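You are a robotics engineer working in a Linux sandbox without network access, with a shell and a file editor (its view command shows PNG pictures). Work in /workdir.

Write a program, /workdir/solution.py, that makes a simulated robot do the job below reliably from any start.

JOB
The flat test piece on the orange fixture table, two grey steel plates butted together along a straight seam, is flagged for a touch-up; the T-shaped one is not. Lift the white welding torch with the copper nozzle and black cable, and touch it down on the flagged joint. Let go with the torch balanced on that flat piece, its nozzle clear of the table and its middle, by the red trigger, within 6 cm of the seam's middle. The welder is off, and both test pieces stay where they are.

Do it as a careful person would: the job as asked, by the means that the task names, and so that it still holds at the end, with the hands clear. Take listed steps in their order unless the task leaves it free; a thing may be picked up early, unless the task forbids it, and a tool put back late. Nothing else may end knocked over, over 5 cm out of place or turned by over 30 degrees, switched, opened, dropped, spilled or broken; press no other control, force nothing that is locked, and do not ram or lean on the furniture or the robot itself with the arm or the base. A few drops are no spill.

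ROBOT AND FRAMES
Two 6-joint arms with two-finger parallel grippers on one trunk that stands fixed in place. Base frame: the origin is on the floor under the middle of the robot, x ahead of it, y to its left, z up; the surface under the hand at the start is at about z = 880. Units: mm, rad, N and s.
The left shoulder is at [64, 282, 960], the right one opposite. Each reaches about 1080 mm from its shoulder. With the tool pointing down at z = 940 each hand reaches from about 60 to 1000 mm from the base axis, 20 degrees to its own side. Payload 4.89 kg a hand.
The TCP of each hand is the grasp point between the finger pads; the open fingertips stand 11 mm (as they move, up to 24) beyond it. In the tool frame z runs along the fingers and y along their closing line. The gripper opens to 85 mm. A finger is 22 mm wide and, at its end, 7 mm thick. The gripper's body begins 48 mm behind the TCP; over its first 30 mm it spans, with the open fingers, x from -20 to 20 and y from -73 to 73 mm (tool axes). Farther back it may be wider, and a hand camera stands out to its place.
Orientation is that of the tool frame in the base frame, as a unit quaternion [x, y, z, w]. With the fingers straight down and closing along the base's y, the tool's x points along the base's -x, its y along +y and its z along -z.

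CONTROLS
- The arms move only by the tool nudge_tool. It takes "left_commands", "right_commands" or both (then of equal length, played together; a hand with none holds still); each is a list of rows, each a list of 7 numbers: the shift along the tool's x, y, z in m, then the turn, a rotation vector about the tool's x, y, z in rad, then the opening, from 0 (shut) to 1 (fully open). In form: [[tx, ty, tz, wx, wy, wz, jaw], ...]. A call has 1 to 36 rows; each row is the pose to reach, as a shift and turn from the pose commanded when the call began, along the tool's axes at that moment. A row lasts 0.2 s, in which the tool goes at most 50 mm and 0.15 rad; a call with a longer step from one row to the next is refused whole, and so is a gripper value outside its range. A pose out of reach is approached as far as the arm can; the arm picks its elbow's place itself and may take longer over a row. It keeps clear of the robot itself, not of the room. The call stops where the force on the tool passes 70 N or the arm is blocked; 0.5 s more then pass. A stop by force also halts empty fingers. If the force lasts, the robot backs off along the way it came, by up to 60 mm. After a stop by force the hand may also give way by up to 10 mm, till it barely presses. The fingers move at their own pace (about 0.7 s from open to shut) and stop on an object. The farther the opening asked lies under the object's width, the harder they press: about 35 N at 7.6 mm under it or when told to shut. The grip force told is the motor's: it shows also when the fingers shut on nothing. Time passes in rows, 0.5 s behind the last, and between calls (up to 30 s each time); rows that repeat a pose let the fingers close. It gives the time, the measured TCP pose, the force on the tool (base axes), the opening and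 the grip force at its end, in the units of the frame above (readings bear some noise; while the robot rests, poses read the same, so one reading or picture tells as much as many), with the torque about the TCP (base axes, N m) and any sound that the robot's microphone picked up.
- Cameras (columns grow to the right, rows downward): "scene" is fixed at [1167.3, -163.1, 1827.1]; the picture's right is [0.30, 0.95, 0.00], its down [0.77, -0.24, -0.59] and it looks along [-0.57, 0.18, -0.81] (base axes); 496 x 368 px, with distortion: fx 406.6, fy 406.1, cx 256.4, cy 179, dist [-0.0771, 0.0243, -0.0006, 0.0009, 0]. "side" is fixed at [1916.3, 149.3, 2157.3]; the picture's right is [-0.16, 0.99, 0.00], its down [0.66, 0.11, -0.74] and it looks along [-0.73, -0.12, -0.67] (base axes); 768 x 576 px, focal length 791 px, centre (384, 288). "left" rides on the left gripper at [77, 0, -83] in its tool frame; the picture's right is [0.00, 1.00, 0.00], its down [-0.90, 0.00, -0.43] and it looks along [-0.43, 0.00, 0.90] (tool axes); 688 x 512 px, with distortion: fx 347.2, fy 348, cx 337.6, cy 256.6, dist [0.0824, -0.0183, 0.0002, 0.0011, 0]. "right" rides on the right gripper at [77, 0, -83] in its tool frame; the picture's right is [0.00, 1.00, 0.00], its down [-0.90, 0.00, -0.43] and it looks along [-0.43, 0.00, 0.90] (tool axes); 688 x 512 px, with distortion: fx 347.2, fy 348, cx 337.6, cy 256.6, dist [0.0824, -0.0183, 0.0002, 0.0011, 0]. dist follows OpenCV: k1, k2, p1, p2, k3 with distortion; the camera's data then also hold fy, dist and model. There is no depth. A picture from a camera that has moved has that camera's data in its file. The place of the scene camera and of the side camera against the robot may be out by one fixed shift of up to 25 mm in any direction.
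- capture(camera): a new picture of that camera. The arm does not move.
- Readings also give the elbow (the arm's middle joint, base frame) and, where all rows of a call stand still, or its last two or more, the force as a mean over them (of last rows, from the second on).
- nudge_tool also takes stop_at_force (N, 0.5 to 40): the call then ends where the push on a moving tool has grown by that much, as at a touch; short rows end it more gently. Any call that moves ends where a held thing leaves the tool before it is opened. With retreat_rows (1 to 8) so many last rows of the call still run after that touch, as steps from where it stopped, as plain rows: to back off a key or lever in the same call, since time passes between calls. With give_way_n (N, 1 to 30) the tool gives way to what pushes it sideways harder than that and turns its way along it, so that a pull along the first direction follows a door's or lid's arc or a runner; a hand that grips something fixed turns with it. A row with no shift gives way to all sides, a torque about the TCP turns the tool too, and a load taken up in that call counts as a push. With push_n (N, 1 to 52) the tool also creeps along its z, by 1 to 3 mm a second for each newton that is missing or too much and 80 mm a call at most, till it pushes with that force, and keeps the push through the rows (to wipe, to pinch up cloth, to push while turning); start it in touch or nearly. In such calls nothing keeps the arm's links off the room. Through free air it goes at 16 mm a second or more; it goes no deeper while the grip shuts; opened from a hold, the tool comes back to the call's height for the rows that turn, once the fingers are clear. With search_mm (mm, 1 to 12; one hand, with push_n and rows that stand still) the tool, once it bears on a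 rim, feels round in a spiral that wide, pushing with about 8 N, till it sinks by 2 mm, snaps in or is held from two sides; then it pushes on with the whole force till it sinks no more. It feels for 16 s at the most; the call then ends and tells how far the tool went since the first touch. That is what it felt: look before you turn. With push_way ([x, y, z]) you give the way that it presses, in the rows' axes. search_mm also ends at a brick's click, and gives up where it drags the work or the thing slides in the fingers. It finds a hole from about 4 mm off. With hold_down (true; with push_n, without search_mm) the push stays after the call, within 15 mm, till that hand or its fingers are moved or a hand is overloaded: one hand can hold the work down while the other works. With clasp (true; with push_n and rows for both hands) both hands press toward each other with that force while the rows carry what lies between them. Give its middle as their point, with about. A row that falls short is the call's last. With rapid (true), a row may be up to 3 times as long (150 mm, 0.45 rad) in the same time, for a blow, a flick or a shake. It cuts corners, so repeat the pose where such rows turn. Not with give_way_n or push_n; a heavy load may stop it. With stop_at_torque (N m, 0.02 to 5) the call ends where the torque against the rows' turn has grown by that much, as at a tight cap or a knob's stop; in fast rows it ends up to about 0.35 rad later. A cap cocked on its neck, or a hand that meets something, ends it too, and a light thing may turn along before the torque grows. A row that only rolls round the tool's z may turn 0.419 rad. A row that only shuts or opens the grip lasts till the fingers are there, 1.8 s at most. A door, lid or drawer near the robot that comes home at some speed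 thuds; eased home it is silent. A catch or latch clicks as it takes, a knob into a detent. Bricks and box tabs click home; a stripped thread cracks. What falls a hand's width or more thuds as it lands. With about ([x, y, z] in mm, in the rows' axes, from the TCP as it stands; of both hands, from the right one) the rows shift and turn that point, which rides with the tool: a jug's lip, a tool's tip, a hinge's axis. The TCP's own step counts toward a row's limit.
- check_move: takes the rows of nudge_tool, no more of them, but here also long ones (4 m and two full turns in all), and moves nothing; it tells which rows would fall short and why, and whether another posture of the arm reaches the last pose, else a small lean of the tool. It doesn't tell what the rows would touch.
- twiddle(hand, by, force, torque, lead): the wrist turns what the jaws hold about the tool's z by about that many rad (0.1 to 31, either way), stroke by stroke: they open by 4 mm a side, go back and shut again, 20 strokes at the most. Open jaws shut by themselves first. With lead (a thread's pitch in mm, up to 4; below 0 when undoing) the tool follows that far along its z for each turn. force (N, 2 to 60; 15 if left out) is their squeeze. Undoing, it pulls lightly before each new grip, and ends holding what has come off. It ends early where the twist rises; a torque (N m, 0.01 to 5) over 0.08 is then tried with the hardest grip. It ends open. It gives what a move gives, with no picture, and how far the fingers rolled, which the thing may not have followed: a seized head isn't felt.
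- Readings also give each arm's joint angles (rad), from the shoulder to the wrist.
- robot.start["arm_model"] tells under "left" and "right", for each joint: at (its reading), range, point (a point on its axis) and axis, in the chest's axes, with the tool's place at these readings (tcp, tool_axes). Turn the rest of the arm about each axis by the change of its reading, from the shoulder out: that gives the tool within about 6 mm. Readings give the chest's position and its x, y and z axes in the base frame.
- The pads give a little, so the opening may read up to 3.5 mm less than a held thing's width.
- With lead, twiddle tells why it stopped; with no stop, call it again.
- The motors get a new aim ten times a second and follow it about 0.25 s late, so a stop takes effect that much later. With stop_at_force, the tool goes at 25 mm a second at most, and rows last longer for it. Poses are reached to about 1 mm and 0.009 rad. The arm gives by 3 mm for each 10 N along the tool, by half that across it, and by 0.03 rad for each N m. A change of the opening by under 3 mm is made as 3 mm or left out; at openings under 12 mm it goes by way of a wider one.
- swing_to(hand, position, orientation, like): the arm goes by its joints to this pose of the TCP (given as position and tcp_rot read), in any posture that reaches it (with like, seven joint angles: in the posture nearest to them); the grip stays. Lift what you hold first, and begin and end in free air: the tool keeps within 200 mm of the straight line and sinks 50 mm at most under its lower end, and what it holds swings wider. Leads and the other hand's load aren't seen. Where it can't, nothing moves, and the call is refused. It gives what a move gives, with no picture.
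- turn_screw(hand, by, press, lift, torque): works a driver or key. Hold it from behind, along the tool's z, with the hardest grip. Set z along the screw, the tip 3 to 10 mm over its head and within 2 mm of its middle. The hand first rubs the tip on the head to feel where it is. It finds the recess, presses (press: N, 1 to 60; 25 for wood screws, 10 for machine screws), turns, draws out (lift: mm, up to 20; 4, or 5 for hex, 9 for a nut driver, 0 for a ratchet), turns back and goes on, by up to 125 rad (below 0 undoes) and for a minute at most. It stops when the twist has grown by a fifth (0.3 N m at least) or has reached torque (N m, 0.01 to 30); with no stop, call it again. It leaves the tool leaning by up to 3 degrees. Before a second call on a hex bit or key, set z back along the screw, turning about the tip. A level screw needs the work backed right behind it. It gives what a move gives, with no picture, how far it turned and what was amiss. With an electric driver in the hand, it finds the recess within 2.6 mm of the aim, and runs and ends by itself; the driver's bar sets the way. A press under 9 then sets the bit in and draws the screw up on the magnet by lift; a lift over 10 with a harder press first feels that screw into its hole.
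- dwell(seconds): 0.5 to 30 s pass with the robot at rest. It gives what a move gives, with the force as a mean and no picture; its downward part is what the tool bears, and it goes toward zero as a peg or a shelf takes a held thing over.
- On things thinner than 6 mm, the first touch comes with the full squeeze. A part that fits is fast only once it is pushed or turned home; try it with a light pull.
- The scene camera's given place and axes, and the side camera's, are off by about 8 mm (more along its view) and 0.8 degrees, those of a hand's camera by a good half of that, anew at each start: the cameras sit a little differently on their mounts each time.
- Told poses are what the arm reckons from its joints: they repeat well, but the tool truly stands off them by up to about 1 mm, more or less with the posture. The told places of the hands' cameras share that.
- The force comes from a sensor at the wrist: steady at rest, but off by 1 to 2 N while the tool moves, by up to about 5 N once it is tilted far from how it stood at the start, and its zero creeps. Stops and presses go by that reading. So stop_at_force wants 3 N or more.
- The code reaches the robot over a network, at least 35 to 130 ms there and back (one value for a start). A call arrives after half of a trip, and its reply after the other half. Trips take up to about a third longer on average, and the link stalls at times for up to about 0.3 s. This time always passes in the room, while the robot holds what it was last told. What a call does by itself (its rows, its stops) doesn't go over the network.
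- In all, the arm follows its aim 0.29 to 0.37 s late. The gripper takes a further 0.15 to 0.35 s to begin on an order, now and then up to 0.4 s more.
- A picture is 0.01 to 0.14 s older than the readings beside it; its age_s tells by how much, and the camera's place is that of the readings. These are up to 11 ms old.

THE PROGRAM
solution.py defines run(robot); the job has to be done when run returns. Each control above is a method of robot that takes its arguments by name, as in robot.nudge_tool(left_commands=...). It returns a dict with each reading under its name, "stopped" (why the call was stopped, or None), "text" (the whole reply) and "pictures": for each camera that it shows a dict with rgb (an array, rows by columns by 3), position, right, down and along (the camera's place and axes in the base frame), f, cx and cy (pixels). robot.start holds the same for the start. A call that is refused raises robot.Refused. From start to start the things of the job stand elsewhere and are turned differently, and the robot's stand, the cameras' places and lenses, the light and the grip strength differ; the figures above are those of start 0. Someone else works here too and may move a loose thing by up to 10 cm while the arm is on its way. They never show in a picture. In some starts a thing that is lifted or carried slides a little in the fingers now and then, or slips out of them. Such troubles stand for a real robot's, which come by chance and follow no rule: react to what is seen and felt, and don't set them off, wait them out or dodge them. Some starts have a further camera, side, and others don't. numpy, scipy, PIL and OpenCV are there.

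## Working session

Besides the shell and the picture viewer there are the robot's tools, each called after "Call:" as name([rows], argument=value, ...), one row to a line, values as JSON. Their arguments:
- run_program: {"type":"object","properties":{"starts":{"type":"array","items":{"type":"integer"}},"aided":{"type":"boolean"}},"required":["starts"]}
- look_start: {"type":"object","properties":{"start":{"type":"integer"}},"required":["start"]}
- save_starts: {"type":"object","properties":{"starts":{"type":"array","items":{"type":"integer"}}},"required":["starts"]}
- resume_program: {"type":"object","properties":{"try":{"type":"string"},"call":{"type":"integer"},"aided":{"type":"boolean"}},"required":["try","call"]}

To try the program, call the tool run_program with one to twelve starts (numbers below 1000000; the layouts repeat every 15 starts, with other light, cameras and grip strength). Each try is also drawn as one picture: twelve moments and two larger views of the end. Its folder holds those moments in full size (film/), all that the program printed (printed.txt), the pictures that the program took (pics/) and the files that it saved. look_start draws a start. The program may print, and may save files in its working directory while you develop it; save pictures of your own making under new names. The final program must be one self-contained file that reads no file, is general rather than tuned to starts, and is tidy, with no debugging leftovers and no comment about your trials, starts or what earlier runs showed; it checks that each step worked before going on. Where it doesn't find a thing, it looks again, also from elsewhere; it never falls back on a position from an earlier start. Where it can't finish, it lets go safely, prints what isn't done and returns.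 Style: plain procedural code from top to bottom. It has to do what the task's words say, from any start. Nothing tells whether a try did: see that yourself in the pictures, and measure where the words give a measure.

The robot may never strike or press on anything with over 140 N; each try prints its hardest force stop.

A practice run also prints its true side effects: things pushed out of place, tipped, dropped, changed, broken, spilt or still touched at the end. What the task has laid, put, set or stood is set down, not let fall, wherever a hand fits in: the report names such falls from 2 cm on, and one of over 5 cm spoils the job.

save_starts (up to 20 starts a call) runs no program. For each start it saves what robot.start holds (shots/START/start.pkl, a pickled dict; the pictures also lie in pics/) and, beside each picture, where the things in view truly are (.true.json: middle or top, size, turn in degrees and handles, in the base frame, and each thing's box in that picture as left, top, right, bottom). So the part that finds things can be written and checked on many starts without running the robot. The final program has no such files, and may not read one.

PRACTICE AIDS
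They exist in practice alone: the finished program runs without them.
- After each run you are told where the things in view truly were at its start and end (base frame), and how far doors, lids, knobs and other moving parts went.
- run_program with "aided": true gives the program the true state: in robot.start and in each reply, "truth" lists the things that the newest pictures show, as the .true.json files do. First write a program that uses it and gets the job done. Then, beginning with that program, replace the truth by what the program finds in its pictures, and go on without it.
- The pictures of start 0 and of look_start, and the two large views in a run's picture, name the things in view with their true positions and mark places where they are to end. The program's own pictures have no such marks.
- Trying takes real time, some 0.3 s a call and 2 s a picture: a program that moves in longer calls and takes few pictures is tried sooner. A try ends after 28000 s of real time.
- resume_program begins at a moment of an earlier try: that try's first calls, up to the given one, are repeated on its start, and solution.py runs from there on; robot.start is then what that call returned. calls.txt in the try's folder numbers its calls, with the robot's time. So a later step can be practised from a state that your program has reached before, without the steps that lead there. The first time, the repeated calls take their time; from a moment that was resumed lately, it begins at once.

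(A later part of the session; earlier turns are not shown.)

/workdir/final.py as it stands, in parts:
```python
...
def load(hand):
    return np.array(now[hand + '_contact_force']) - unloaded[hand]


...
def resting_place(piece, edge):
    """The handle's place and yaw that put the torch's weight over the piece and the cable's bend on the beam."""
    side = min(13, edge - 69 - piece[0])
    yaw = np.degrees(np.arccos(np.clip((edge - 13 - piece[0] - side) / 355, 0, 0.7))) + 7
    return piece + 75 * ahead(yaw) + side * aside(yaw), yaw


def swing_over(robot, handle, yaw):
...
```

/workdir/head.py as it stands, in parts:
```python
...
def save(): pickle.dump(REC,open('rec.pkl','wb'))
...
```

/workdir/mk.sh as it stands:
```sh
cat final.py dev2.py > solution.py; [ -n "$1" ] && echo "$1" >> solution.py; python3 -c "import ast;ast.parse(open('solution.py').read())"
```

```bash
cd /workdir && cat > story.py <<'EOF'
import glob,json,sys,numpy as np
for d in sorted(glob.glob('runs/%s_start*'%sys.argv[1])):
    out=[]
    for f in sorted(glob.glob(d+'/pics/*.json')):
        if 'true' in f or '/000_' in f: continue
        j=json.load(open(f)); p=j['position']; a=j['along']; h=f.split('_')[-1][:-5]
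        if h=='left': t='cable' if abs(p[2]-1180)<4 and a[2]<-0.98 else 'piece'
        elif abs(p[2]-1220)<3 or abs(p[2]-1230)<2: t='beam'
        elif abs(p[2]-1225)<3: t='find'
        elif abs(p[2]-1125)<6 and abs(a[2]+0.9)<0.03 and abs(j['right'][2])<0.03: t='REST'
        else: t='h(%d,%d,%d)'%tuple(p)
        if not out or out[-1][0]!=t: out.append([t,0])
        out[-1][1]+=1
    print(d[5:],' '.join(t+(str(n) if n>1 else '') for t,n in out), open(d+'/printed.txt').read())
EOF
python3 story.py 059; python3 story.py 052
```

```text
059_start158 beam piece3 find2 h(855,-334,1095) h(884,-286,958) h(641,-39,1066) piece3 h(448,112,1061) REST2 
059_start159 beam piece3 find2 h(808,-276,1094) h(838,-226,962) h(599,-36,1067) find2 h(542,-24,1165) h(600,-10,1031) h(614,-35,1067) find2 h(512,-28,1167) h(567,-15,1032) h(593,-35,1066) piece3 h(498,145,1060) REST2 
059_start160 beam piece3 find2 h(857,-219,1095) h(884,-173,959) h(639,-32,1065) piece3 h(489,324,1061) REST2 
059_start161 beam piece3 find2 h(858,-329,1096) h(886,-281,959) h(646,-37,1066) piece3 h(440,206,1060) REST2 
059_start162 beam piece3 find2 h(908,-275,1095) h(935,-228,959) h(696,-37,1067) piece3 h(501,128,1060) REST2 
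059_start163 beam piece3 find2 h(859,-217,1096) h(887,-170,960) h(647,-31,1068) piece3 h(465,260,1057) REST2 
059_start164 beam piece3 find2 h(858,-276,1096) h(885,-227,961) h(645,-37,1067) piece3 h(456,127,1060) REST2 
059_start168 beam piece3 find2 h(854,-325,1095) h(884,-278,959) h(644,-38,1067) find2 h(579,-16,1169) h(636,-5,1031) find2 h(582,-12,1168) h(640,-1,1031) h(665,-35,1066) find4 h(471,0,1113) h(534,0,970) h(590,-35,1070) piece4 h(486,38,1064) REST2 
052_start150 beam piece3 find2 h(852,-229,1096) h(883,-180,960) h(640,-38,1067) piece3 h(417,216,1058) REST2 
052_start151 beam piece3 find2 h(803,-222,1095) h(833,-177,960) h(585,-35,1067) find2 h(544,-27,1168) h(602,-10,1030) find2 h(542,-17,1163) h(603,0,1029) h(607,-35,1068) piece3 h(465,273,1061) REST2 
052_start152 beam piece3 find2 h(859,-273,1096) h(887,-227,961) h(649,-37,1066) piece3 h(525,156,1060) piece3 h(532,149,1061) REST2 
052_start153 beam piece3 find2 h(855,-332,1095) h(883,-284,956) h(641,-38,1068) piece4 h(488,35,1060) find2 h(488,-88,1098) h(518,-40,960) piece7 h(489,33,1061) REST2 
052_start154 beam piece3 find2 h(811,-321,1095) h(839,-274,958) find2 h(818,-317,1102) h(848,-276,953) h(602,-37,1065) find2 h(544,-21,1163) h(603,-10,1031) h(624,-37,1066) piece4 h(370,58,1060) piece7 h(370,54,1060) REST2 
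052_start155 beam piece3 find2 h(861,-271,1096) h(887,-226,962) h(642,-38,1066) find2 h(598,-26,1167) h(651,-12,1032) h(663,-35,1067) find2 h(548,-10,1169) h(604,0,1030) find2 h(558,-8,1167) h(613,-1,1030) h(644,-35,1068) piece3 find2 h(373,146,1109) h(423,160,953) piece3 h(516,252,1062) REST2 
052_start156 beam piece3 find2 h(857,-280,1096) h(885,-231,962) h(644,-38,1068) piece3 h(541,302,1061) REST2 
052_start157 beam piece3 find2 h(861,-231,1095) h(888,-183,960) h(651,-36,1066) piece3 h(513,319,1060) h(533,248,1118) REST 
```

View /workdir/runs/059_start168/film.png

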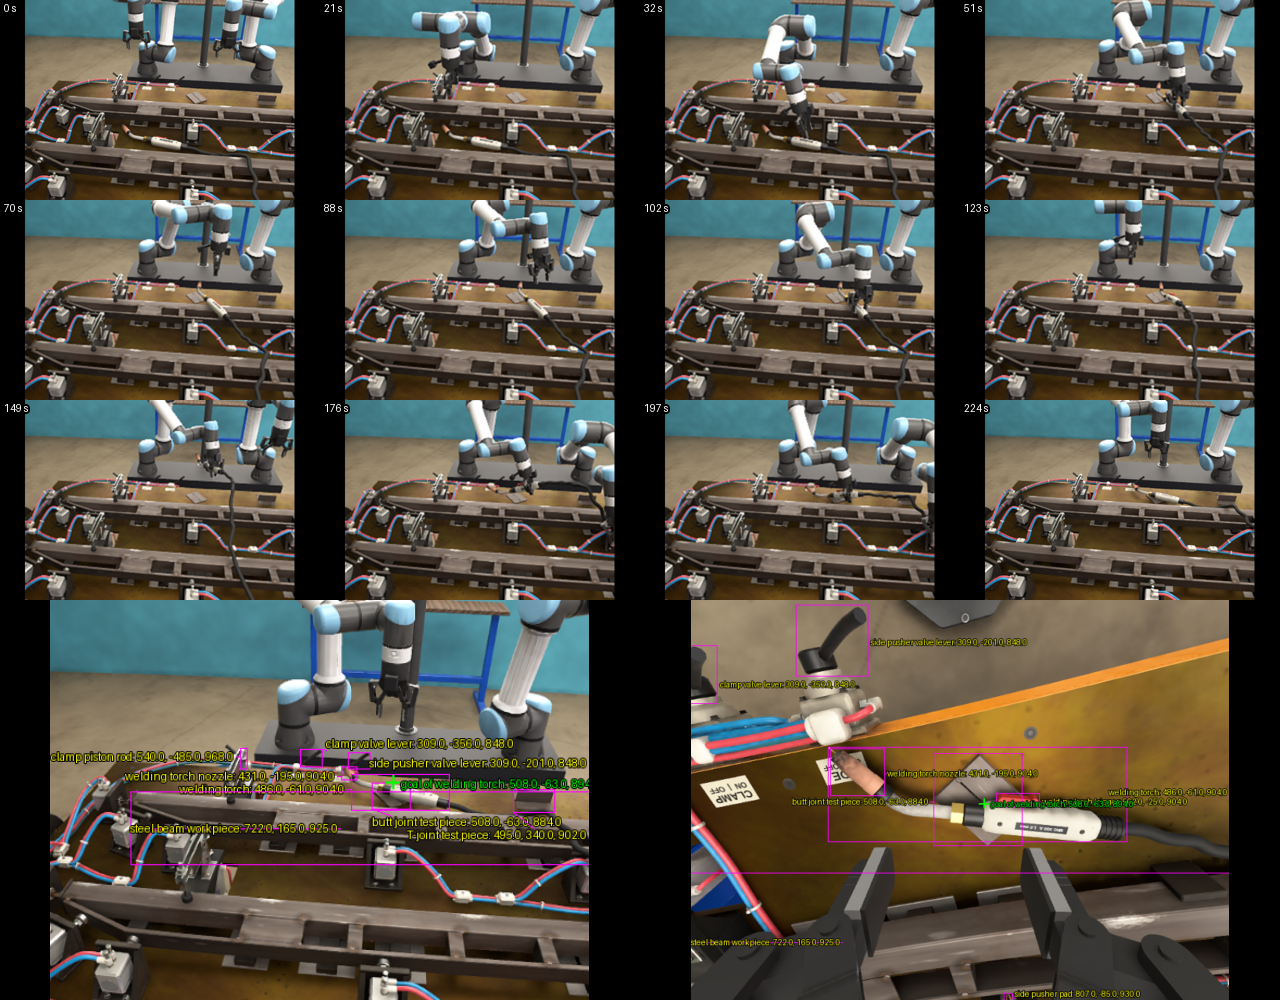

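Call:
run_program(starts=[165,166,167,169,170,171,172,184])

```text
start 165: the program ran to its end; ended at 128 s after 59 calls; force stops 0; side effects: none; picture: runs/060_start165/film.png
truly, at the start (base frame, mm): welding torch middle [869.0, -163.0, 896.0], turned -50.0 degrees; butt joint test piece middle [447.0, 124.0, 884.0], turned 12.0 degrees; clamp piston rod middle [540.0, -385.0, 968.0], slid to -0.1 (shut -4.0, open 50.0); toggle clamp arm middle [631.0, -385.0, 1013.0], turned to -0.1 degrees (shut -3.0, open 78.0); steel beam workpiece middle [721.0, 265.0, 925.0], turned -90.0 degrees; clamp valve lever middle [309.0, -256.0, 848.0], turned to 50.0 degrees (shut -50.0, open 50.0); T-joint test piece middle [495.0, 440.0, 902.0], turned -90.0 degrees; end pusher valve lever middle [309.0, -449.0, 848.0], turned to -50.0 degrees (shut -50.0, open 50.0); welding torch nozzle middle [834.0, -303.0, 896.0], turned -50.0 degrees; side pusher valve lever middle [309.0, -101.0, 848.0], turned to 50.0 degrees (shut -50.0, open 50.0); side pusher pad middle [807.0, -465.0, 930.0], slid to 1.0 (shut -22.0, open 3.0); clamp piston rod middle [890.0, -385.0, 968.0], slid to -0.1 (shut -4.0, open 50.0); side pusher pad middle [765.0, -598.0, 930.0], slid to 0.9 (shut -22.0, open 3.0); welding torch trigger middle [880.0, -125.0, 896.0], slid to -0.0 (shut 0.0, open 4.0); side pusher pad middle [807.0, 15.0, 930.0], slid to 1.0 (shut -22.0, open 3.0); end pusher pad middle [687.0, -665.0, 929.0], slid to 0.8 (shut -22.0, open 3.0)
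truly, at the end (base frame, mm): welding torch middle [429.0, 134.0, 904.0], turned -70.0 degrees; butt joint test piece middle [447.0, 124.0, 884.0], turned 12.0 degrees; welding torch trigger middle [452.0, 166.0, 904.0], slid to -0.0 (shut 0.0, open 4.0); welding torch nozzle middle [348.0, 15.0, 904.0], turned -70.0 degrees; toggle clamp arm middle [631.0, 845.0, 1013.0], turned to -0.1 degrees (shut -3.0, open 78.0); clamp piston rod middle [540.0, 845.0, 968.0], slid to -0.1 (shut -4.0, open 50.0); side pusher valve lever middle [309.0, -101.0, 848.0], turned to 50.0 degrees (shut -50.0, open 50.0); side pusher pad middle [807.0, 475.0, 930.0], slid to 1.0 (shut -22.0, open 3.0); T-joint test piece middle [495.0, 440.0, 902.0], turned -90.0 degrees; steel beam workpiece middle [721.0, 265.0, 925.0], turned -90.0 degrees
truly, parts that move: clamp piston rod slides from -4 (shut) to 50 (open) mm: -0.1 at the start, -0.1 to -0.1 on the way, -0.1 at the end; toggle clamp arm turns from -3 (shut) to 78 (open) degrees: -0.1 at the start, -0.1 to -0.1 on the way, -0.1 at the end; clamp valve lever turns from -50 (shut) to 50 (open) degrees: 50 at the start, 50 to 50 on the way, 50 at the end; end pusher valve lever turns from -50 (shut) to 50 (open) degrees: -50 at the start, -50 to -50 on the way, -50 at the end; side pusher valve lever turns from -50 (shut) to 50 (open) degrees: 50 at the start, 50 to 50 on the way, 50 at the end; side pusher pad slides from -22 (shut) to 3 (open) mm: 1 at the start, 0.9 to 1 on the way, 1 at the end; welding torch trigger slides from 0 (shut) to 4 (open) mm: -0 at the start, -0 to -0 on the way, -0 at the end; end pusher pad slides from -22 (shut) to 3 (open) mm: 0.8 at the start, 0.8 to 0.8 on the way, 0.8 at the end

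start 166: the program ran to its end; ended at 121 s after 59 calls; force stops 0; side effects: none; picture: runs/060_start166/film.png
truly, at the start (base frame, mm): welding torch middle [819.0, -163.0, 896.0], turned -50.0 degrees; butt joint test piece middle [501.0, 199.0, 884.0], turned -34.0 degrees; steel beam workpiece middle [672.0, 265.0, 925.0], turned -90.0 degrees; toggle clamp arm middle [581.0, -385.0, 1013.0], turned to -0.1 degrees (shut -3.0, open 78.0); clamp piston rod middle [490.0, -385.0, 968.0], slid to -0.1 (shut -4.0, open 50.0); T-joint test piece middle [445.0, 440.0, 902.0], turned -90.0 degrees; side pusher pad middle [757.0, 475.0, 930.0], slid to 1.0 (shut -22.0, open 3.0); side pusher pad middle [757.0, 15.0, 930.0], slid to 1.0 (shut -22.0, open 3.0); welding torch nozzle middle [784.0, -303.0, 896.0], turned -50.0 degrees; welding torch trigger middle [830.0, -125.0, 896.0], slid to -0.0 (shut 0.0, open 4.0); side pusher valve lever middle [259.0, -101.0, 848.0], turned to 50.0 degrees (shut -50.0, open 50.0); clamp valve lever middle [259.0, -256.0, 848.0], turned to 50.0 degrees (shut -50.0, open 50.0); clamp piston rod middle [840.0, -385.0, 968.0], slid to -0.1 (shut -4.0, open 50.0); side pusher pad middle [757.0, -465.0, 930.0], slid to 1.0 (shut -22.0, open 3.0)
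truly, at the end (base frame, mm): welding torch middle [482.0, 198.0, 903.0], turned -50.0 degrees; butt joint test piece middle [501.0, 199.0, 884.0], turned -34.0 degrees; welding torch trigger middle [492.0, 236.0, 904.0], slid to -0.0 (shut 0.0, open 4.0); welding torch nozzle middle [447.0, 58.0, 899.0], turned -50.0 degrees; toggle clamp arm middle [581.0, 845.0, 1013.0], turned to -0.1 degrees (shut -3.0, open 78.0); steel beam workpiece middle [672.0, 265.0, 925.0], turned -90.0 degrees; T-joint test piece middle [445.0, 440.0, 902.0], turned -90.0 degrees; clamp piston rod middle [490.0, 845.0, 968.0], slid to -0.1 (shut -4.0, open 50.0); side pusher pad middle [757.0, 475.0, 930.0], slid to 1.0 (shut -22.0, open 3.0); side pusher pad middle [757.0, 15.0, 930.0], slid to 1.0 (shut -22.0, open 3.0); side pusher valve lever middle [259.0, -101.0, 848.0], turned to 50.0 degrees (shut -50.0, open 50.0)
truly, parts that move: toggle clamp arm turns from -3 (shut) to 78 (open) degrees: -0.1 at the start, -0.1 to -0.1 on the way, -0.1 at the end; clamp piston rod slides from -4 (shut) to 50 (open) mm: -0.1 at the start, -0.1 to -0.1 on the way, -0.1 at the end; side pusher pad slides from -22 (shut) to 3 (open) mm: 1 at the start, 0.9 to 1 on the way, 1 at the end; welding torch trigger slides from 0 (shut) to 4 (open) mm: -0 at the start, -0 to -0 on the way, -0 at the end; side pusher valve lever turns from -50 (shut) to 50 (open) degrees: 50 at the start, 50 to 50 on the way, 50 at the end; clamp valve lever turns from -50 (shut) to 50 (open) degrees: 50 at the start, 50 to 50 on the way, 50 at the end; toggle clamp arm turns from -3 (shut) to 78 (open) degrees: -0.1 at the start, -0.1 to -0.1 on the way, -0.1 at the end; toggle clamp arm turns from -3 (shut) to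 78 (open) degrees: -0.1 at the start, -0.1 to -0.1 on the way, -0.1 at the end

start 167: the program ran to its end; ended at 123 s after 56 calls; force stops 0; side effects: none; picture: runs/060_start167/film.png
truly, at the start (base frame, mm): welding torch middle [869.0, -214.0, 896.0], turned -50.0 degrees; butt joint test piece middle [545.0, 58.0, 884.0], turned -132.0 degrees; clamp piston rod middle [540.0, -435.0, 968.0], slid to -0.1 (shut -4.0, open 50.0); toggle clamp arm middle [630.0, -435.0, 1013.0], turned to -0.1 degrees (shut -3.0, open 78.0); steel beam workpiece middle [722.0, 215.0, 925.0], turned -90.0 degrees; T-joint test piece middle [495.0, 390.0, 902.0], turned -90.0 degrees; clamp valve lever middle [309.0, -306.0, 848.0], turned to 50.0 degrees (shut -50.0, open 50.0); side pusher valve lever middle [309.0, -151.0, 848.0], turned to 50.0 degrees (shut -50.0, open 50.0); side pusher pad middle [807.0, -35.0, 930.0], slid to 1.0 (shut -22.0, open 3.0); side pusher pad middle [807.0, 425.0, 930.0], slid to 1.0 (shut -22.0, open 3.0); welding torch nozzle middle [834.0, -353.0, 896.0], turned -50.0 degrees; end pusher valve lever middle [309.0, -499.0, 848.0], turned to -50.0 degrees (shut -50.0, open 50.0); welding torch trigger middle [880.0, -175.0, 896.0], slid to -0.0 (shut 0.0, open 4.0)
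truly, at the end (base frame, mm): welding torch middle [524.0, 59.0, 904.0], turned -52.0 degrees; butt joint test piece middle [545.0, 58.0, 884.0], turned -132.0 degrees; welding torch trigger middle [536.0, 97.0, 904.0], slid to -0.0 (shut 0.0, open 4.0); welding torch nozzle middle [484.0, -79.0, 904.0], turned -52.0 degrees; toggle clamp arm middle [631.0, 795.0, 1013.0], turned to -0.1 degrees (shut -3.0, open 78.0); clamp piston rod middle [540.0, 795.0, 968.0], slid to -0.1 (shut -4.0, open 50.0); steel beam workpiece middle [722.0, 215.0, 925.0], turned -90.0 degrees; side pusher valve lever middle [309.0, -151.0, 848.0], turned to 50.0 degrees (shut -50.0, open 50.0); side pusher pad middle [807.0, -35.0, 930.0], slid to 1.0 (shut -22.0, open 3.0); side pusher pad middle [807.0, 425.0, 930.0], slid to 1.0 (shut -22.0, open 3.0); T-joint test piece middle [495.0, 390.0, 902.0], turned -90.0 degrees; clamp piston rod middle [890.0, 795.0, 968.0], slid to -0.1 (shut -4.0, open 50.0); side pusher pad middle [807.0, 870.0, 930.0], slid to 1.0 (shut -22.0, open 3.0)
truly, parts that move: clamp piston rod slides from -4 (shut) to 50 (open) mm: -0.1 at the start, -0.1 to -0.1 on the way, -0.1 at the end; toggle clamp arm turns from -3 (shut) to 78 (open) degrees: -0.1 at the start, -0.1 to -0.1 on the way, -0.1 at the end; clamp valve lever turns from -50 (shut) to 50 (open) degrees: 50 at the start, 50 to 50 on the way, 50 at the end; side pusher valve lever turns from -50 (shut) to 50 (open) degrees: 50 at the start, 50 to 50 on the way, 50 at the end; side pusher pad slides from -22 (shut) to 3 (open) mm: 1 at the start, 0.8 to 1 on the way, 1 at the end; end pusher valve lever turns from -50 (shut) to 50 (open) degrees: -50 at the start, -50 to -50 on the way,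 -50 at the end; welding torch trigger slides from 0 (shut) to 4 (open) mm: -0 at the start, -0 to -0 on the way, -0 at the end; toggle clamp arm turns from -3 (shut) to 78 (open) degrees: -0.1 at the start, -0.1 to -0.1 on the way, -0.1 at the end

start 169: the program ran to its end; ended at 125 s after 61 calls; force stops 0; side effects: none; picture: runs/060_start169/film.png
truly, at the start (base frame, mm): welding torch middle [819.0, -263.0, 896.0], turned -50.0 degrees; butt joint test piece middle [398.0, -45.0, 884.0], turned -132.0 degrees; toggle clamp arm middle [581.0, -485.0, 1013.0], turned to -0.1 degrees (shut -3.0, open 78.0); clamp piston rod middle [490.0, -485.0, 968.0], slid to -0.1 (shut -4.0, open 50.0); steel beam workpiece middle [671.0, 165.0, 925.0], turned -90.0 degrees; side pusher pad middle [757.0, -565.0, 930.0], slid to 1.0 (shut -22.0, open 3.0); welding torch nozzle middle [784.0, -403.0, 896.0], turned -50.0 degrees; clamp piston rod middle [840.0, -485.0, 968.0], slid to -0.1 (shut -4.0, open 50.0); T-joint test piece middle [445.0, 340.0, 902.0], turned -90.0 degrees; side pusher pad middle [715.0, -698.0, 930.0], slid to 0.9 (shut -22.0, open 3.0); toggle clamp arm middle [931.0, -485.0, 1013.0], turned to -0.1 degrees (shut -3.0, open 78.0); side pusher pad middle [757.0, -85.0, 930.0], slid to 1.0 (shut -22.0, open 3.0); welding torch trigger middle [830.0, -225.0, 896.0], slid to -0.0 (shut 0.0, open 4.0); clamp valve lever middle [259.0, -356.0, 848.0], turned to 50.0 degrees (shut -50.0, open 50.0); end pusher pad middle [637.0, -765.0, 929.0], slid to 0.8 (shut -22.0, open 3.0); end pusher valve lever middle [259.0, -549.0, 848.0], turned to -50.0 degrees (shut -50.0, open 50.0)
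truly, at the end (base frame, mm): welding torch middle [375.0, -29.0, 904.0], turned -73.0 degrees; butt joint test piece middle [398.0, -45.0, 884.0], turned -132.0 degrees; welding torch trigger middle [400.0, 2.0, 905.0], slid to -0.0 (shut 0.0, open 4.0); welding torch nozzle middle [287.0, -143.0, 898.0], turned -73.0 degrees; side pusher valve lever middle [259.0, -201.0, 848.0], turned to 50.0 degrees (shut -50.0, open 50.0); side pusher pad middle [757.0, 375.0, 930.0], slid to 1.0 (shut -22.0, open 3.0); clamp valve lever middle [259.0, -356.0, 848.0], turned to 50.0 degrees (shut -50.0, open 50.0); steel beam workpiece middle [671.0, 165.0, 925.0], turned -90.0 degrees; T-joint test piece middle [445.0, 340.0, 902.0], turned -90.0 degrees
truly, parts that move: toggle clamp arm turns from -3 (shut) to 78 (open) degrees: -0.1 at the start, -0.1 to -0.1 on the way, -0.1 at the end; clamp piston rod slides from -4 (shut) to 50 (open) mm: -0.1 at the start, -0.1 to -0.1 on the way, -0.1 at the end; side pusher pad slides from -22 (shut) to 3 (open) mm: 1 at the start, 0.9 to 1 on the way, 1 at the end; toggle clamp arm turns from -3 (shut) to 78 (open) degrees: -0.1 at the start, -0.1 to -0.1 on the way, -0.1 at the end; welding torch trigger slides from 0 (shut) to 4 (open) mm: -0 at the start, -0 to -0 on the way, -0 at the end; clamp valve lever turns from -50 (shut) to 50 (open) degrees: 50 at the start, 50 to 50 on the way, 50 at the end; end pusher pad slides from -22 (shut) to 3 (open) mm: 0.8 at the start, 0.8 to 0.8 on the way, 0.8 at the end; end pusher valve lever turns from -50 (shut) to 50 (open) degrees: -50 at the start, -50 to -50 on the way, -50 at the end

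start 170: the program ran to its end; ended at 113 s after 57 calls; force stops 0; side effects: none; picture: runs/060_start170/film.png
truly, at the start (base frame, mm): welding torch middle [869.0, -214.0, 896.0], turned -50.0 degrees; butt joint test piece middle [550.0, 171.0, 884.0], turned -162.0 degrees; toggle clamp arm middle [630.0, -435.0, 1013.0], turned to -0.1 degrees (shut -3.0, open 78.0); clamp piston rod middle [540.0, -435.0, 968.0], slid to -0.1 (shut -4.0, open 50.0); steel beam workpiece middle [722.0, 215.0, 925.0], turned -90.0 degrees; welding torch nozzle middle [834.0, -353.0, 896.0], turned -50.0 degrees; T-joint test piece middle [495.0, 390.0, 902.0], turned -90.0 degrees; clamp piston rod middle [890.0, -435.0, 968.0], slid to -0.1 (shut -4.0, open 50.0); side pusher pad middle [807.0, -515.0, 930.0], slid to 1.0 (shut -22.0, open 3.0); welding torch trigger middle [880.0, -175.0, 896.0], slid to -0.0 (shut 0.0, open 4.0); toggle clamp arm middle [980.0, -435.0, 1013.0], turned to -0.1 degrees (shut -3.0, open 78.0); side pusher pad middle [807.0, -35.0, 930.0], slid to 1.0 (shut -22.0, open 3.0); side pusher pad middle [765.0, -648.0, 930.0], slid to 0.9 (shut -22.0, open 3.0); side pusher pad middle [807.0, 425.0, 930.0], slid to 1.0 (shut -22.0, open 3.0); clamp valve lever middle [309.0, -306.0, 848.0], turned to 50.0 degrees (shut -50.0, open 50.0); end pusher pad middle [687.0, -715.0, 929.0], slid to 0.8 (shut -22.0, open 3.0)
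truly, at the end (base frame, mm): welding torch middle [534.0, 173.0, 904.0], turned -48.0 degrees; butt joint test piece middle [550.0, 171.0, 884.0], turned -162.0 degrees; welding torch trigger middle [544.0, 212.0, 905.0], slid to -0.0 (shut 0.0, open 4.0); welding torch nozzle middle [502.0, 33.0, 899.0], turned -48.0 degrees; steel beam workpiece middle [722.0, 215.0, 925.0], turned -90.0 degrees; clamp piston rod middle [540.0, 795.0, 968.0], slid to -0.1 (shut -4.0, open 50.0); T-joint test piece middle [495.0, 390.0, 902.0], turned -90.0 degrees; side pusher pad middle [807.0, 425.0, 930.0], slid to 1.0 (shut -22.0, open 3.0); side pusher pad middle [807.0, -35.0, 930.0], slid to 1.0 (shut -22.0, open 3.0); side pusher valve lever middle [309.0, -151.0, 848.0], turned to 50.0 degrees (shut -50.0, open 50.0)
truly, parts that move: toggle clamp arm turns from -3 (shut) to 78 (open) degrees: -0.1 at the start, -0.1 to -0.1 on the way, -0.1 at the end; clamp piston rod slides from -4 (shut) to 50 (open) mm: -0.1 at the start, -0.1 to -0.1 on the way, -0.1 at the end; side pusher pad slides from -22 (shut) to 3 (open) mm: 1 at the start, 0.9 to 1 on the way, 1 at the end; welding torch trigger slides from 0 (shut) to 4 (open) mm: -0 at the start, -0 to -0 on the way, -0 at the end; toggle clamp arm turns from -3 (shut) to 78 (open) degrees: -0.1 at the start, -0.1 to -0.1 on the way, -0.1 at the end; clamp valve lever turns from -50 (shut) to 50 (open) degrees: 50 at the start, 50 to 50 on the way, 50 at the end; end pusher pad slides from -22 (shut) to 3 (open) mm: 0.8 at the start, 0.8 to 0.8 on the way, 0.8 at the end; side pusher valve lever turns from -50 (shut) to 50 (open) degrees: 50 at the start, 50 to 50 on the way, 50 at the end

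start 171: the program ran to its end; ended at 117 s after 58 calls; force stops 0; side effects: none; picture: runs/060_start171/film.png
truly, at the start (base frame, mm): welding torch middle [869.0, -214.0, 896.0], turned -50.0 degrees; butt joint test piece middle [590.0, 234.0, 884.0], turned -169.0 degrees; clamp piston rod middle [540.0, -435.0, 968.0], slid to -0.1 (shut -4.0, open 50.0); end pusher valve lever middle [309.0, -499.0, 848.0], turned to -50.0 degrees (shut -50.0, open 50.0); steel beam workpiece middle [722.0, 215.0, 925.0], turned -90.0 degrees; T-joint test piece middle [495.0, 390.0, 902.0], turned -90.0 degrees; toggle clamp arm middle [630.0, -435.0, 1013.0], turned to -0.1 degrees (shut -3.0, open 78.0); end pusher pad middle [687.0, -715.0, 929.0], slid to 0.8 (shut -22.0, open 3.0); clamp valve lever middle [309.0, -306.0, 848.0], turned to 50.0 degrees (shut -50.0, open 50.0); side pusher pad middle [765.0, -648.0, 930.0], slid to 0.9 (shut -22.0, open 3.0); side pusher pad middle [807.0, 425.0, 930.0], slid to 1.0 (shut -22.0, open 3.0)
truly, at the end (base frame, mm): welding torch middle [559.0, 234.0, 904.0], turned -43.0 degrees; butt joint test piece middle [590.0, 234.0, 884.0], turned -169.0 degrees; welding torch trigger middle [565.0, 273.0, 905.0], slid to -0.0 (shut 0.0, open 4.0); welding torch nozzle middle [541.0, 91.0, 899.0], turned -43.0 degrees; toggle clamp arm middle [631.0, 795.0, 1013.0], turned to -0.1 degrees (shut -3.0, open 78.0); steel beam workpiece middle [722.0, 215.0, 925.0], turned -90.0 degrees; T-joint test piece middle [495.0, 390.0, 902.0], turned -90.0 degrees; clamp piston rod middle [540.0, 795.0, 968.0], slid to -0.1 (shut -4.0, open 50.0); side pusher pad middle [807.0, 425.0, 930.0], slid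 to 1.0 (shut -22.0, open 3.0); clamp piston rod middle [890.0, 795.0, 968.0], slid to -0.1 (shut -4.0, open 50.0); side pusher pad middle [807.0, 870.0, 930.0], slid to 1.0 (shut -22.0, open 3.0); side pusher pad middle [807.0, -35.0, 930.0], slid to 1.0 (shut -22.0, open 3.0)
truly, parts that move: clamp piston rod slides from -4 (shut) to 50 (open) mm: -0.1 at the start, -0.1 to -0.1 on the way, -0.1 at the end; end pusher valve lever turns from -50 (shut) to 50 (open) degrees: -50 at the start, -50 to -50 on the way, -50 at the end; toggle clamp arm turns from -3 (shut) to 78 (open) degrees: -0.1 at the start, -0.1 to -0.1 on the way, -0.1 at the end; end pusher pad slides from -22 (shut) to 3 (open) mm: 0.8 at the start, 0.8 to 0.8 on the way, 0.8 at the end; clamp valve lever turns from -50 (shut) to 50 (open) degrees: 50 at the start, 50 to 50 on the way, 50 at the end; side pusher pad slides from -22 (shut) to 3 (open) mm: 0.9 at the start, 0.9 to 1 on the way, 1 at the end; toggle clamp arm turns from -3 (shut) to 78 (open) degrees: -0.1 at the start, -0.1 to -0.1 on the way, -0.1 at the end; toggle clamp arm turns from -3 (shut) to 78 (open) degrees: -0.1 at the start, -0.1 to -0.1 on the way, -0.1 at the end

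start 172: the program ran to its end; ended at 122 s after 59 calls; force stops 0; side effects: none; picture: runs/060_start172/film.png
truly, at the start (base frame, mm): welding torch middle [869.0, -163.0, 896.0], turned -50.0 degrees; butt joint test piece middle [562.0, 271.0, 884.0], turned -100.0 degrees; T-joint test piece middle [495.0, 440.0, 902.0], turned -90.0 degrees; steel beam workpiece middle [721.0, 265.0, 925.0], turned -90.0 degrees; toggle clamp arm middle [631.0, -385.0, 1013.0], turned to -0.1 degrees (shut -3.0, open 78.0); clamp piston rod middle [540.0, -385.0, 968.0], slid to -0.1 (shut -4.0, open 50.0); side pusher pad middle [807.0, 15.0, 930.0], slid to 1.0 (shut -22.0, open 3.0); side pusher pad middle [807.0, 475.0, 930.0], slid to 1.0 (shut -22.0, open 3.0); side pusher valve lever middle [309.0, -101.0, 848.0], turned to 50.0 degrees (shut -50.0, open 50.0); clamp valve lever middle [309.0, -256.0, 848.0], turned to 50.0 degrees (shut -50.0, open 50.0); welding torch nozzle middle [834.0, -303.0, 896.0], turned -50.0 degrees; welding torch trigger middle [880.0, -125.0, 896.0], slid to -0.0 (shut 0.0, open 4.0)
truly, at the end (base frame, mm): welding torch middle [545.0, 272.0, 903.0], turned -46.0 degrees; butt joint test piece middle [562.0, 271.0, 884.0], turned -100.0 degrees; welding torch trigger middle [553.0, 311.0, 904.0], slid to -0.0 (shut 0.0, open 4.0); welding torch nozzle middle [519.0, 130.0, 899.0], turned -46.0 degrees; steel beam workpiece middle [721.0, 265.0, 925.0], turned -90.0 degrees; T-joint test piece middle [495.0, 440.0, 902.0], turned -90.0 degrees; toggle clamp arm middle [631.0, 845.0, 1013.0], turned to -0.1 degrees (shut -3.0, open 78.0); clamp piston rod middle [540.0, 845.0, 968.0], slid to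 -0.1 (shut -4.0, open 50.0); side pusher pad middle [807.0, 475.0, 930.0], slid to 1.0 (shut -22.0, open 3.0); clamp piston rod middle [890.0, 845.0, 968.0], slid to -0.1 (shut -4.0, open 50.0); side pusher pad middle [807.0, 15.0, 930.0], slid to 1.0 (shut -22.0, open 3.0)
truly, parts that move: toggle clamp arm turns from -3 (shut) to 78 (open) degrees: -0.1 at the start, -0.1 to -0.1 on the way, -0.1 at the end; clamp piston rod slides from -4 (shut) to 50 (open) mm: -0.1 at the start, -0.1 to -0.1 on the way, -0.1 at the end; side pusher pad slides from -22 (shut) to 3 (open) mm: 1 at the start, 0.8 to 1 on the way, 1 at the end; side pusher valve lever turns from -50 (shut) to 50 (open) degrees: 50 at the start, 50 to 50 on the way, 50 at the end; clamp valve lever turns from -50 (shut) to 50 (open) degrees: 50 at the start, 50 to 50 on the way, 50 at the end; welding torch trigger slides from 0 (shut) to 4 (open) mm: -0 at the start, -0 to -0 on the way, -0 at the end; toggle clamp arm turns from -3 (shut) to 78 (open) degrees: -0.1 at the start, -0.1 to -0.1 on the way, -0.1 at the end; toggle clamp arm turns from -3 (shut) to 78 (open) degrees: -0.1 at the start, -0.1 to -0.1 on the way, -0.1 at the end

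start 184: the program ran to its end; ended at 118 s after 57 calls; force stops 0; side effects: none; picture: runs/060_start184/film.png
truly, at the start (base frame, mm): welding torch middle [819.0, -263.0, 896.0], turned -50.0 degrees; butt joint test piece middle [398.0, -45.0, 884.0], turned -132.0 degrees; toggle clamp arm middle [580.0, -485.0, 1013.0], turned to -0.1 degrees (shut -3.0, open 78.0); clamp piston rod middle [490.0, -485.0, 968.0], slid to -0.1 (shut -4.0, open 50.0); steel beam workpiece middle [672.0, 165.0, 925.0], turned -90.0 degrees; side pusher pad middle [757.0, -565.0, 930.0], slid to 1.0 (shut -22.0, open 3.0); clamp piston rod middle [840.0, -485.0, 968.0], slid to -0.1 (shut -4.0, open 50.0); side pusher pad middle [715.0, -698.0, 930.0], slid to 0.9 (shut -22.0, open 3.0); welding torch nozzle middle [784.0, -403.0, 896.0], turned -50.0 degrees; side pusher pad middle [757.0, -85.0, 930.0], slid to 1.0 (shut -22.0, open 3.0); end pusher pad middle [637.0, -765.0, 929.0], slid to 0.8 (shut -22.0, open 3.0); toggle clamp arm middle [930.0, -485.0, 1013.0], turned to -0.1 degrees (shut -3.0, open 78.0); T-joint test piece middle [445.0, 340.0, 902.0], turned -90.0 degrees; welding torch trigger middle [830.0, -225.0, 896.0], slid to -0.0 (shut 0.0, open 4.0); side pusher pad middle [757.0, 375.0, 930.0], slid to 1.0 (shut -22.0, open 3.0); end pusher valve lever middle [259.0, -549.0, 848.0], turned to -50.0 degrees (shut -50.0, open 50.0)
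truly, at the end (base frame, mm): welding torch middle [377.0, -32.0, 903.0], turned -73.0 degrees; butt joint test piece middle [398.0, -45.0, 884.0], turned -132.0 degrees; welding torch trigger middle [402.0, -1.0, 906.0], slid to -0.0 (shut 0.0, open 4.0); toggle clamp arm middle [581.0, 745.0, 1013.0], turned to -0.1 degrees (shut -3.0, open 78.0); welding torch nozzle middle [290.0, -146.0, 896.0], turned -73.0 degrees; clamp piston rod middle [490.0, 745.0, 968.0], slid to -0.1 (shut -4.0, open 50.0); side pusher valve lever middle [259.0, -201.0, 848.0], turned to 50.0 degrees (shut -50.0, open 50.0); clamp piston rod middle [840.0, 745.0, 968.0], slid to -0.1 (shut -4.0, open 50.0); side pusher pad middle [757.0, 820.0, 930.0], slid to 1.0 (shut -22.0, open 3.0); side pusher pad middle [757.0, 375.0, 930.0], slid to 1.0 (shut -22.0, open 3.0); clamp valve lever middle [259.0, -356.0, 848.0], turned to 50.0 degrees (shut -50.0, open 50.0); steel beam workpiece middle [672.0, 165.0, 925.0], turned -90.0 degrees; T-joint test piece middle [445.0, 340.0, 902.0], turned -90.0 degrees
truly, parts that move: toggle clamp arm turns from -3 (shut) to 78 (open) degrees: -0.1 at the start, -0.1 to -0.1 on the way, -0.1 at the end; clamp piston rod slides from -4 (shut) to 50 (open) mm: -0.1 at the start, -0.1 to -0.1 on the way, -0.1 at the end; side pusher pad slides from -22 (shut) to 3 (open) mm: 1 at the start, 0.9 to 1 on the way, 1 at the end; end pusher pad slides from -22 (shut) to 3 (open) mm: 0.8 at the start, 0.8 to 0.8 on the way, 0.8 at the end; toggle clamp arm turns from -3 (shut) to 78 (open) degrees: -0.1 at the start, -0.1 to -0.1 on the way, -0.1 at the end; welding torch trigger slides from 0 (shut) to 4 (open) mm: -0 at the start, -0 to -0 on the way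, -0 at the end; end pusher valve lever turns from -50 (shut) to 50 (open) degrees: -50 at the start, -50 to -50 on the way, -50 at the end; side pusher valve lever turns from -50 (shut) to 50 (open) degrees: 50 at the start, 50 to 50 on the way, 50 at the end
```

```bash
cd /workdir && python3 - <<'EOF'
from PIL import Image
import glob
W=Image.new('RGB',(1400,1000))
for r,s in enumerate((169,184)):
    fs=sorted(glob.glob(f'runs/060_start{s}/pics/*_right.png'))[-2:]
    for c,f in enumerate(fs):
        W.paste(Image.open(f).convert('RGB').crop((0,0,350,250)).resize((700,500),Image.LANCZOS),(700*c,500*r))
W.save('pics/l4.png')
EOF
```

```text
(no output)
```

View /workdir/pics/l4.png

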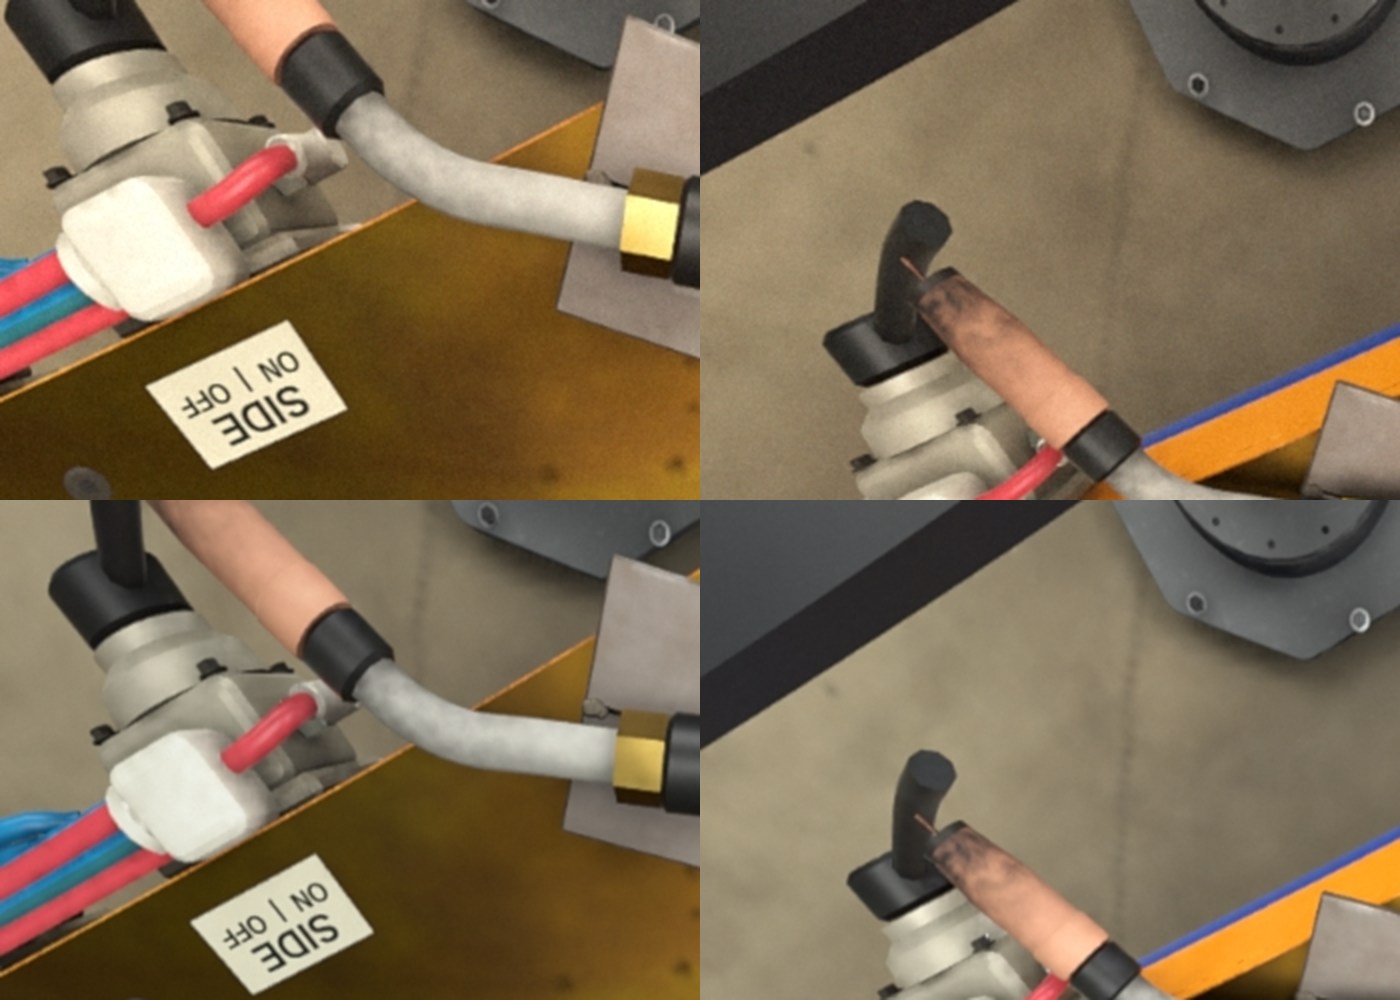

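```bash
cd /workdir && ls *.py | tr '\n' ' '; echo; python3 - <<'EOF'
import glob,re
rows=[]
for f in sorted(glob.glob('runs/*/log.txt')):
    if int(f[5:8])<38: continue
    L=open(f).read().split('\n'); s=int(re.search(r'start(\d+)',f).group(1)); p=None; lg=''
    for l in L:
        if l.startswith('press') and ' L ' in l: p=l
        if l.startswith('letgo'): lg=l
        if l.startswith('free') and p and 'ypr' in p and 'ypr' in l:
            a=re.search(r'R \S+ w\d+ F (\S+) L (\S+) w(\d+) F (\S+) T (\S+) ypr (\S+)',p); b=re.search(r'T (\S+) ypr (\S+) clr (\S+)',l)
            dy=float(b.group(2).split(',')[0])-float(a.group(6).split(',')[0])
            if s%15 in (3,4,8,12,14,0): rows.append((s%15,f[5:8],s,'RF',a.group(1),'L',a.group(2),'w',a.group(3),'LF',a.group(4),'T',a.group(5),'->',b.group(1),b.group(2),'dyaw %.1f'%dy))
            p=None
for r in sorted(rows): print(*r)
EOF
```

```text
arms.py conv.py dev.py dev2.py dl.py dots.py dots2.py final.py final_v1.py final_v2.py final_v3.py fit.py fit2.py fit3.py giveup.py head.py head_old.py inhand.py kin.py lay.py lib.py m_job.py m_job_v1.py m_job_v2.py m_more.py m_move.py m_see.py m_top.py m_torch.py map1.py mos.py ov.py rc.py rep14.py restfit.py rod.py rod_old.py rod_v1.py rp.py rp2.py rs.py s2.py s3.py s4.py sagtab.py sheet.py slips.py solution.py srch.py story.py tab.py tb.py tp.py tr.py trest.py tslide.py tt.py virt.py x2.py x_job.py x_lift.py x_rel.py x_slow.py x_way.py 
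0 038 105 RF 5.9,5.2,7.7 L 920,490,984 w 15 LF 8.1,-2.0,14.7 T 493,192,907 -> 498,197,904 60.6,0.0,0.0 dyaw -5.1
3 038 108 RF 1.3,5.2,11.1 L 913,338,989 w 15 LF 19.6,6.3,21.8 T 542,13,905 -> 544,12,906 70.9,1.5,-0.0 dyaw -4.9
3 058 153 RF -1.3,1.0,7.1 L 917,333,976 w 16 LF 4.0,0.0,3.5 T 542,15,905 -> 549,15,910 67.1,4.2,-1.7 dyaw -8.1
3 058 153 RF -2.4,4.4,4.7 L 920,336,988 w 22 LF 15.5,9.2,25.7 T 542,14,905 -> 545,12,907 71.3,2.0,-1.7 dyaw -4.2
4 038 109 RF 5.8,7.8,10.8 L 880,314,987 w 17 LF 12.1,-3.6,24.2 T 445,21,905 -> 453,21,908 58.8,3.3,0.0 dyaw -3.6
4 047 124 RF 5.4,3.3,10.2 L 876,316,974 w 14 LF 3.9,0.8,1.0 T 446,24,905 -> 452,24,908 58.8,3.3,0.0 dyaw -4.9
4 050 124 RF 0.1,1.8,3.5 L 879,316,984 w 17 LF 16.7,6.7,11.2 T 443,18,906 -> 454,30,903 64.4,-1.7,0.6 dyaw 0.2
4 050 124 RF 2.3,3.8,9.6 L 878,313,989 w 16 LF 5.4,-2.6,25.0 T 445,23,905 -> 450,24,908 58.5,3.3,0.0 dyaw -5.8
4 058 154 RF -1.3,2.6,9.4 L 888,309,979 w 15 LF 13.6,6.7,1.3 T 439,13,911 -> 449,31,904 60.1,0.0,0.0 dyaw -4.4
8 044 53 RF 5.6,6.0,7.8 L 930,382,984 w 15 LF 7.0,-1.8,13.2 T 511,74,905 -> 516,75,906 63.2,1.8,-0.0 dyaw -4.2
8 044 113 RF 5.2,5.1,8.7 L 922,392,989 w 15 LF 13.4,1.1,20.7 T 512,79,905 -> 517,80,905 64.6,0.3,-0.0 dyaw -4.0
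12 042 102 RF 1.1,2.9,9.4 L 972,411,989 w 15 LF 18.4,4.5,22.5 T 568,109,906 -> 570,109,905 65.7,0.5,0.0 dyaw -3.7
12 050 132 RF -0.7,3.5,7.3 L 976,408,984 w 18 LF 16.3,5.9,13.8 T 566,99,906 -> 569,99,905 66.5,0.1,-2.3 dyaw -3.7
12 050 132 RF 5.3,5.4,7.7 L 974,410,990 w 17 LF 10.6,8.4,23.9 T 566,103,905 -> 569,104,905 65.1,0.5,0.0 dyaw -2.5
14 038 104 RF 0.3,3.8,10.4 L 921,412,985 w 18 LF 17.3,4.6,16.0 T 516,89,906 -> 521,88,905 67.5,0.1,-0.6 dyaw -4.2
14 044 104 RF 2.0,3.8,10.1 L 920,412,987 w 16 LF 8.3,2.8,19.6 T 516,89,905 -> 522,91,905 65.8,0.3,-0.0 dyaw -4.8
14 047 104 RF 1.2,2.9,9.7 L 921,412,989 w 17 LF 16.9,4.9,24.1 T 521,101,905 -> 525,102,905 66.5,0.5,0.0 dyaw -3.9
```

```bash
cd /workdir && python3 - <<'EOF'
from PIL import Image
import glob
fs=sorted(glob.glob('runs/060_start169/film/*.png'))
print([f.split('/')[-1] for f in fs])
W=Image.new('RGB',(1500,740))
for i,f in enumerate(fs[-6:]): W.paste(Image.open(f).convert('RGB').crop((90,30,590,400)),(500*(i%3),370*(i//3)))
W.save('pics/l4.png')
EOF
```

```text
['00_0s.png', '01_16s.png', '02_22s.png', '03_33s.png', '04_46s.png', '05_60s.png', '06_68s.png', '07_82s.png', '08_93s.png', '09_105s.png', '10_112s.png', '11_125s.png']
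```

View /workdir/pics/l4.png

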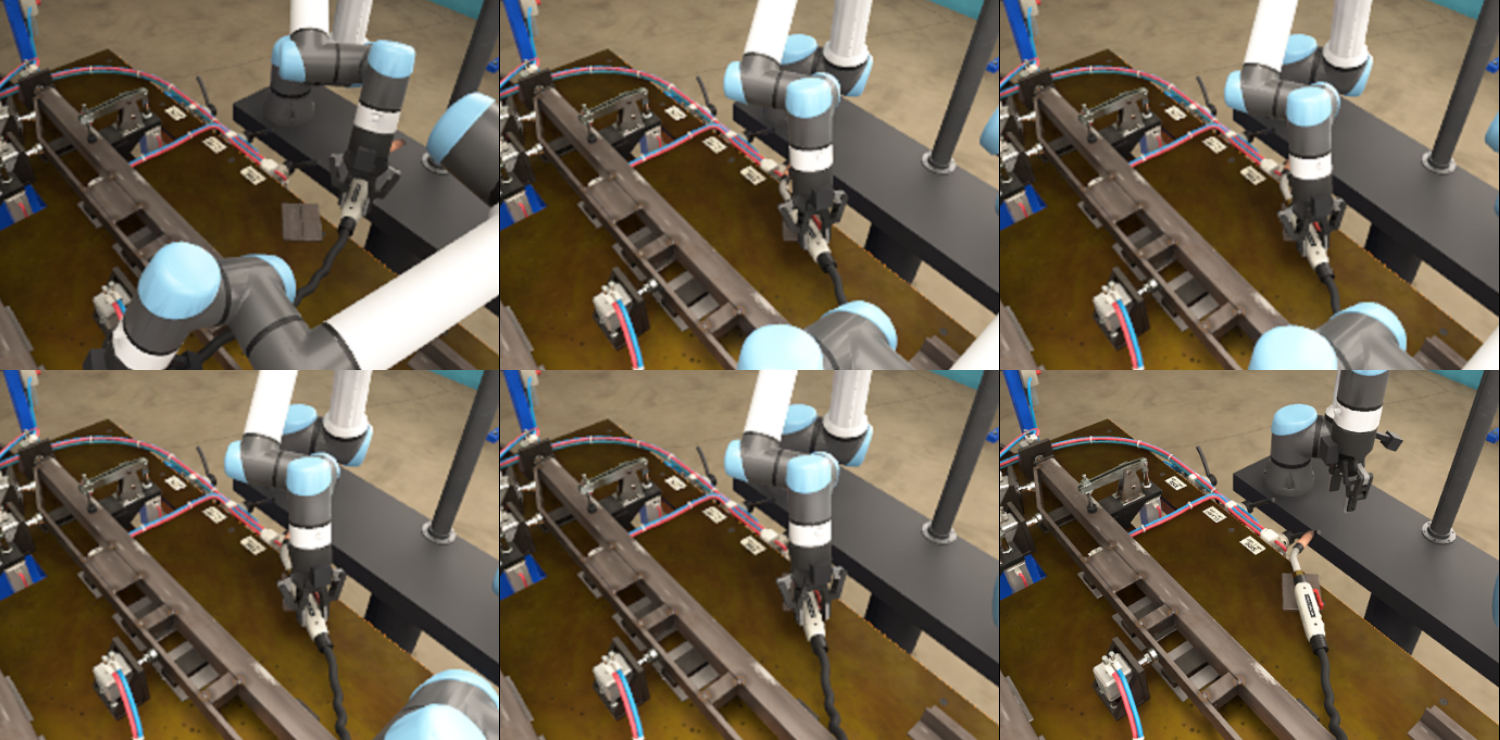

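```bash
cd /workdir && cp final.py final_v4.py && python3 - <<'EOF'
s=open('final.py').read()
s=s.replace("""/ 355, 0, 0.7))) + 7
""","""/ 355, 0, 0.7))) + 7
    # Far to the right, the cable's pull turns the torch back as it is let go: lay it more along the beam there.
    yaw += np.clip((60 - piece[1]) / 100, 0, 1) * (85 - yaw) / 4.5
""")
open('final.py','w').write(s)
EOF
diff final_v4.py final.py; sh mk.sh
```

```text
486a487,488
>     # Far to the right, the cable's pull turns the torch back as it is let go: lay it more along the beam there.
>     yaw += np.clip((60 - piece[1]) / 100, 0, 1) * (85 - yaw) / 4.5
```

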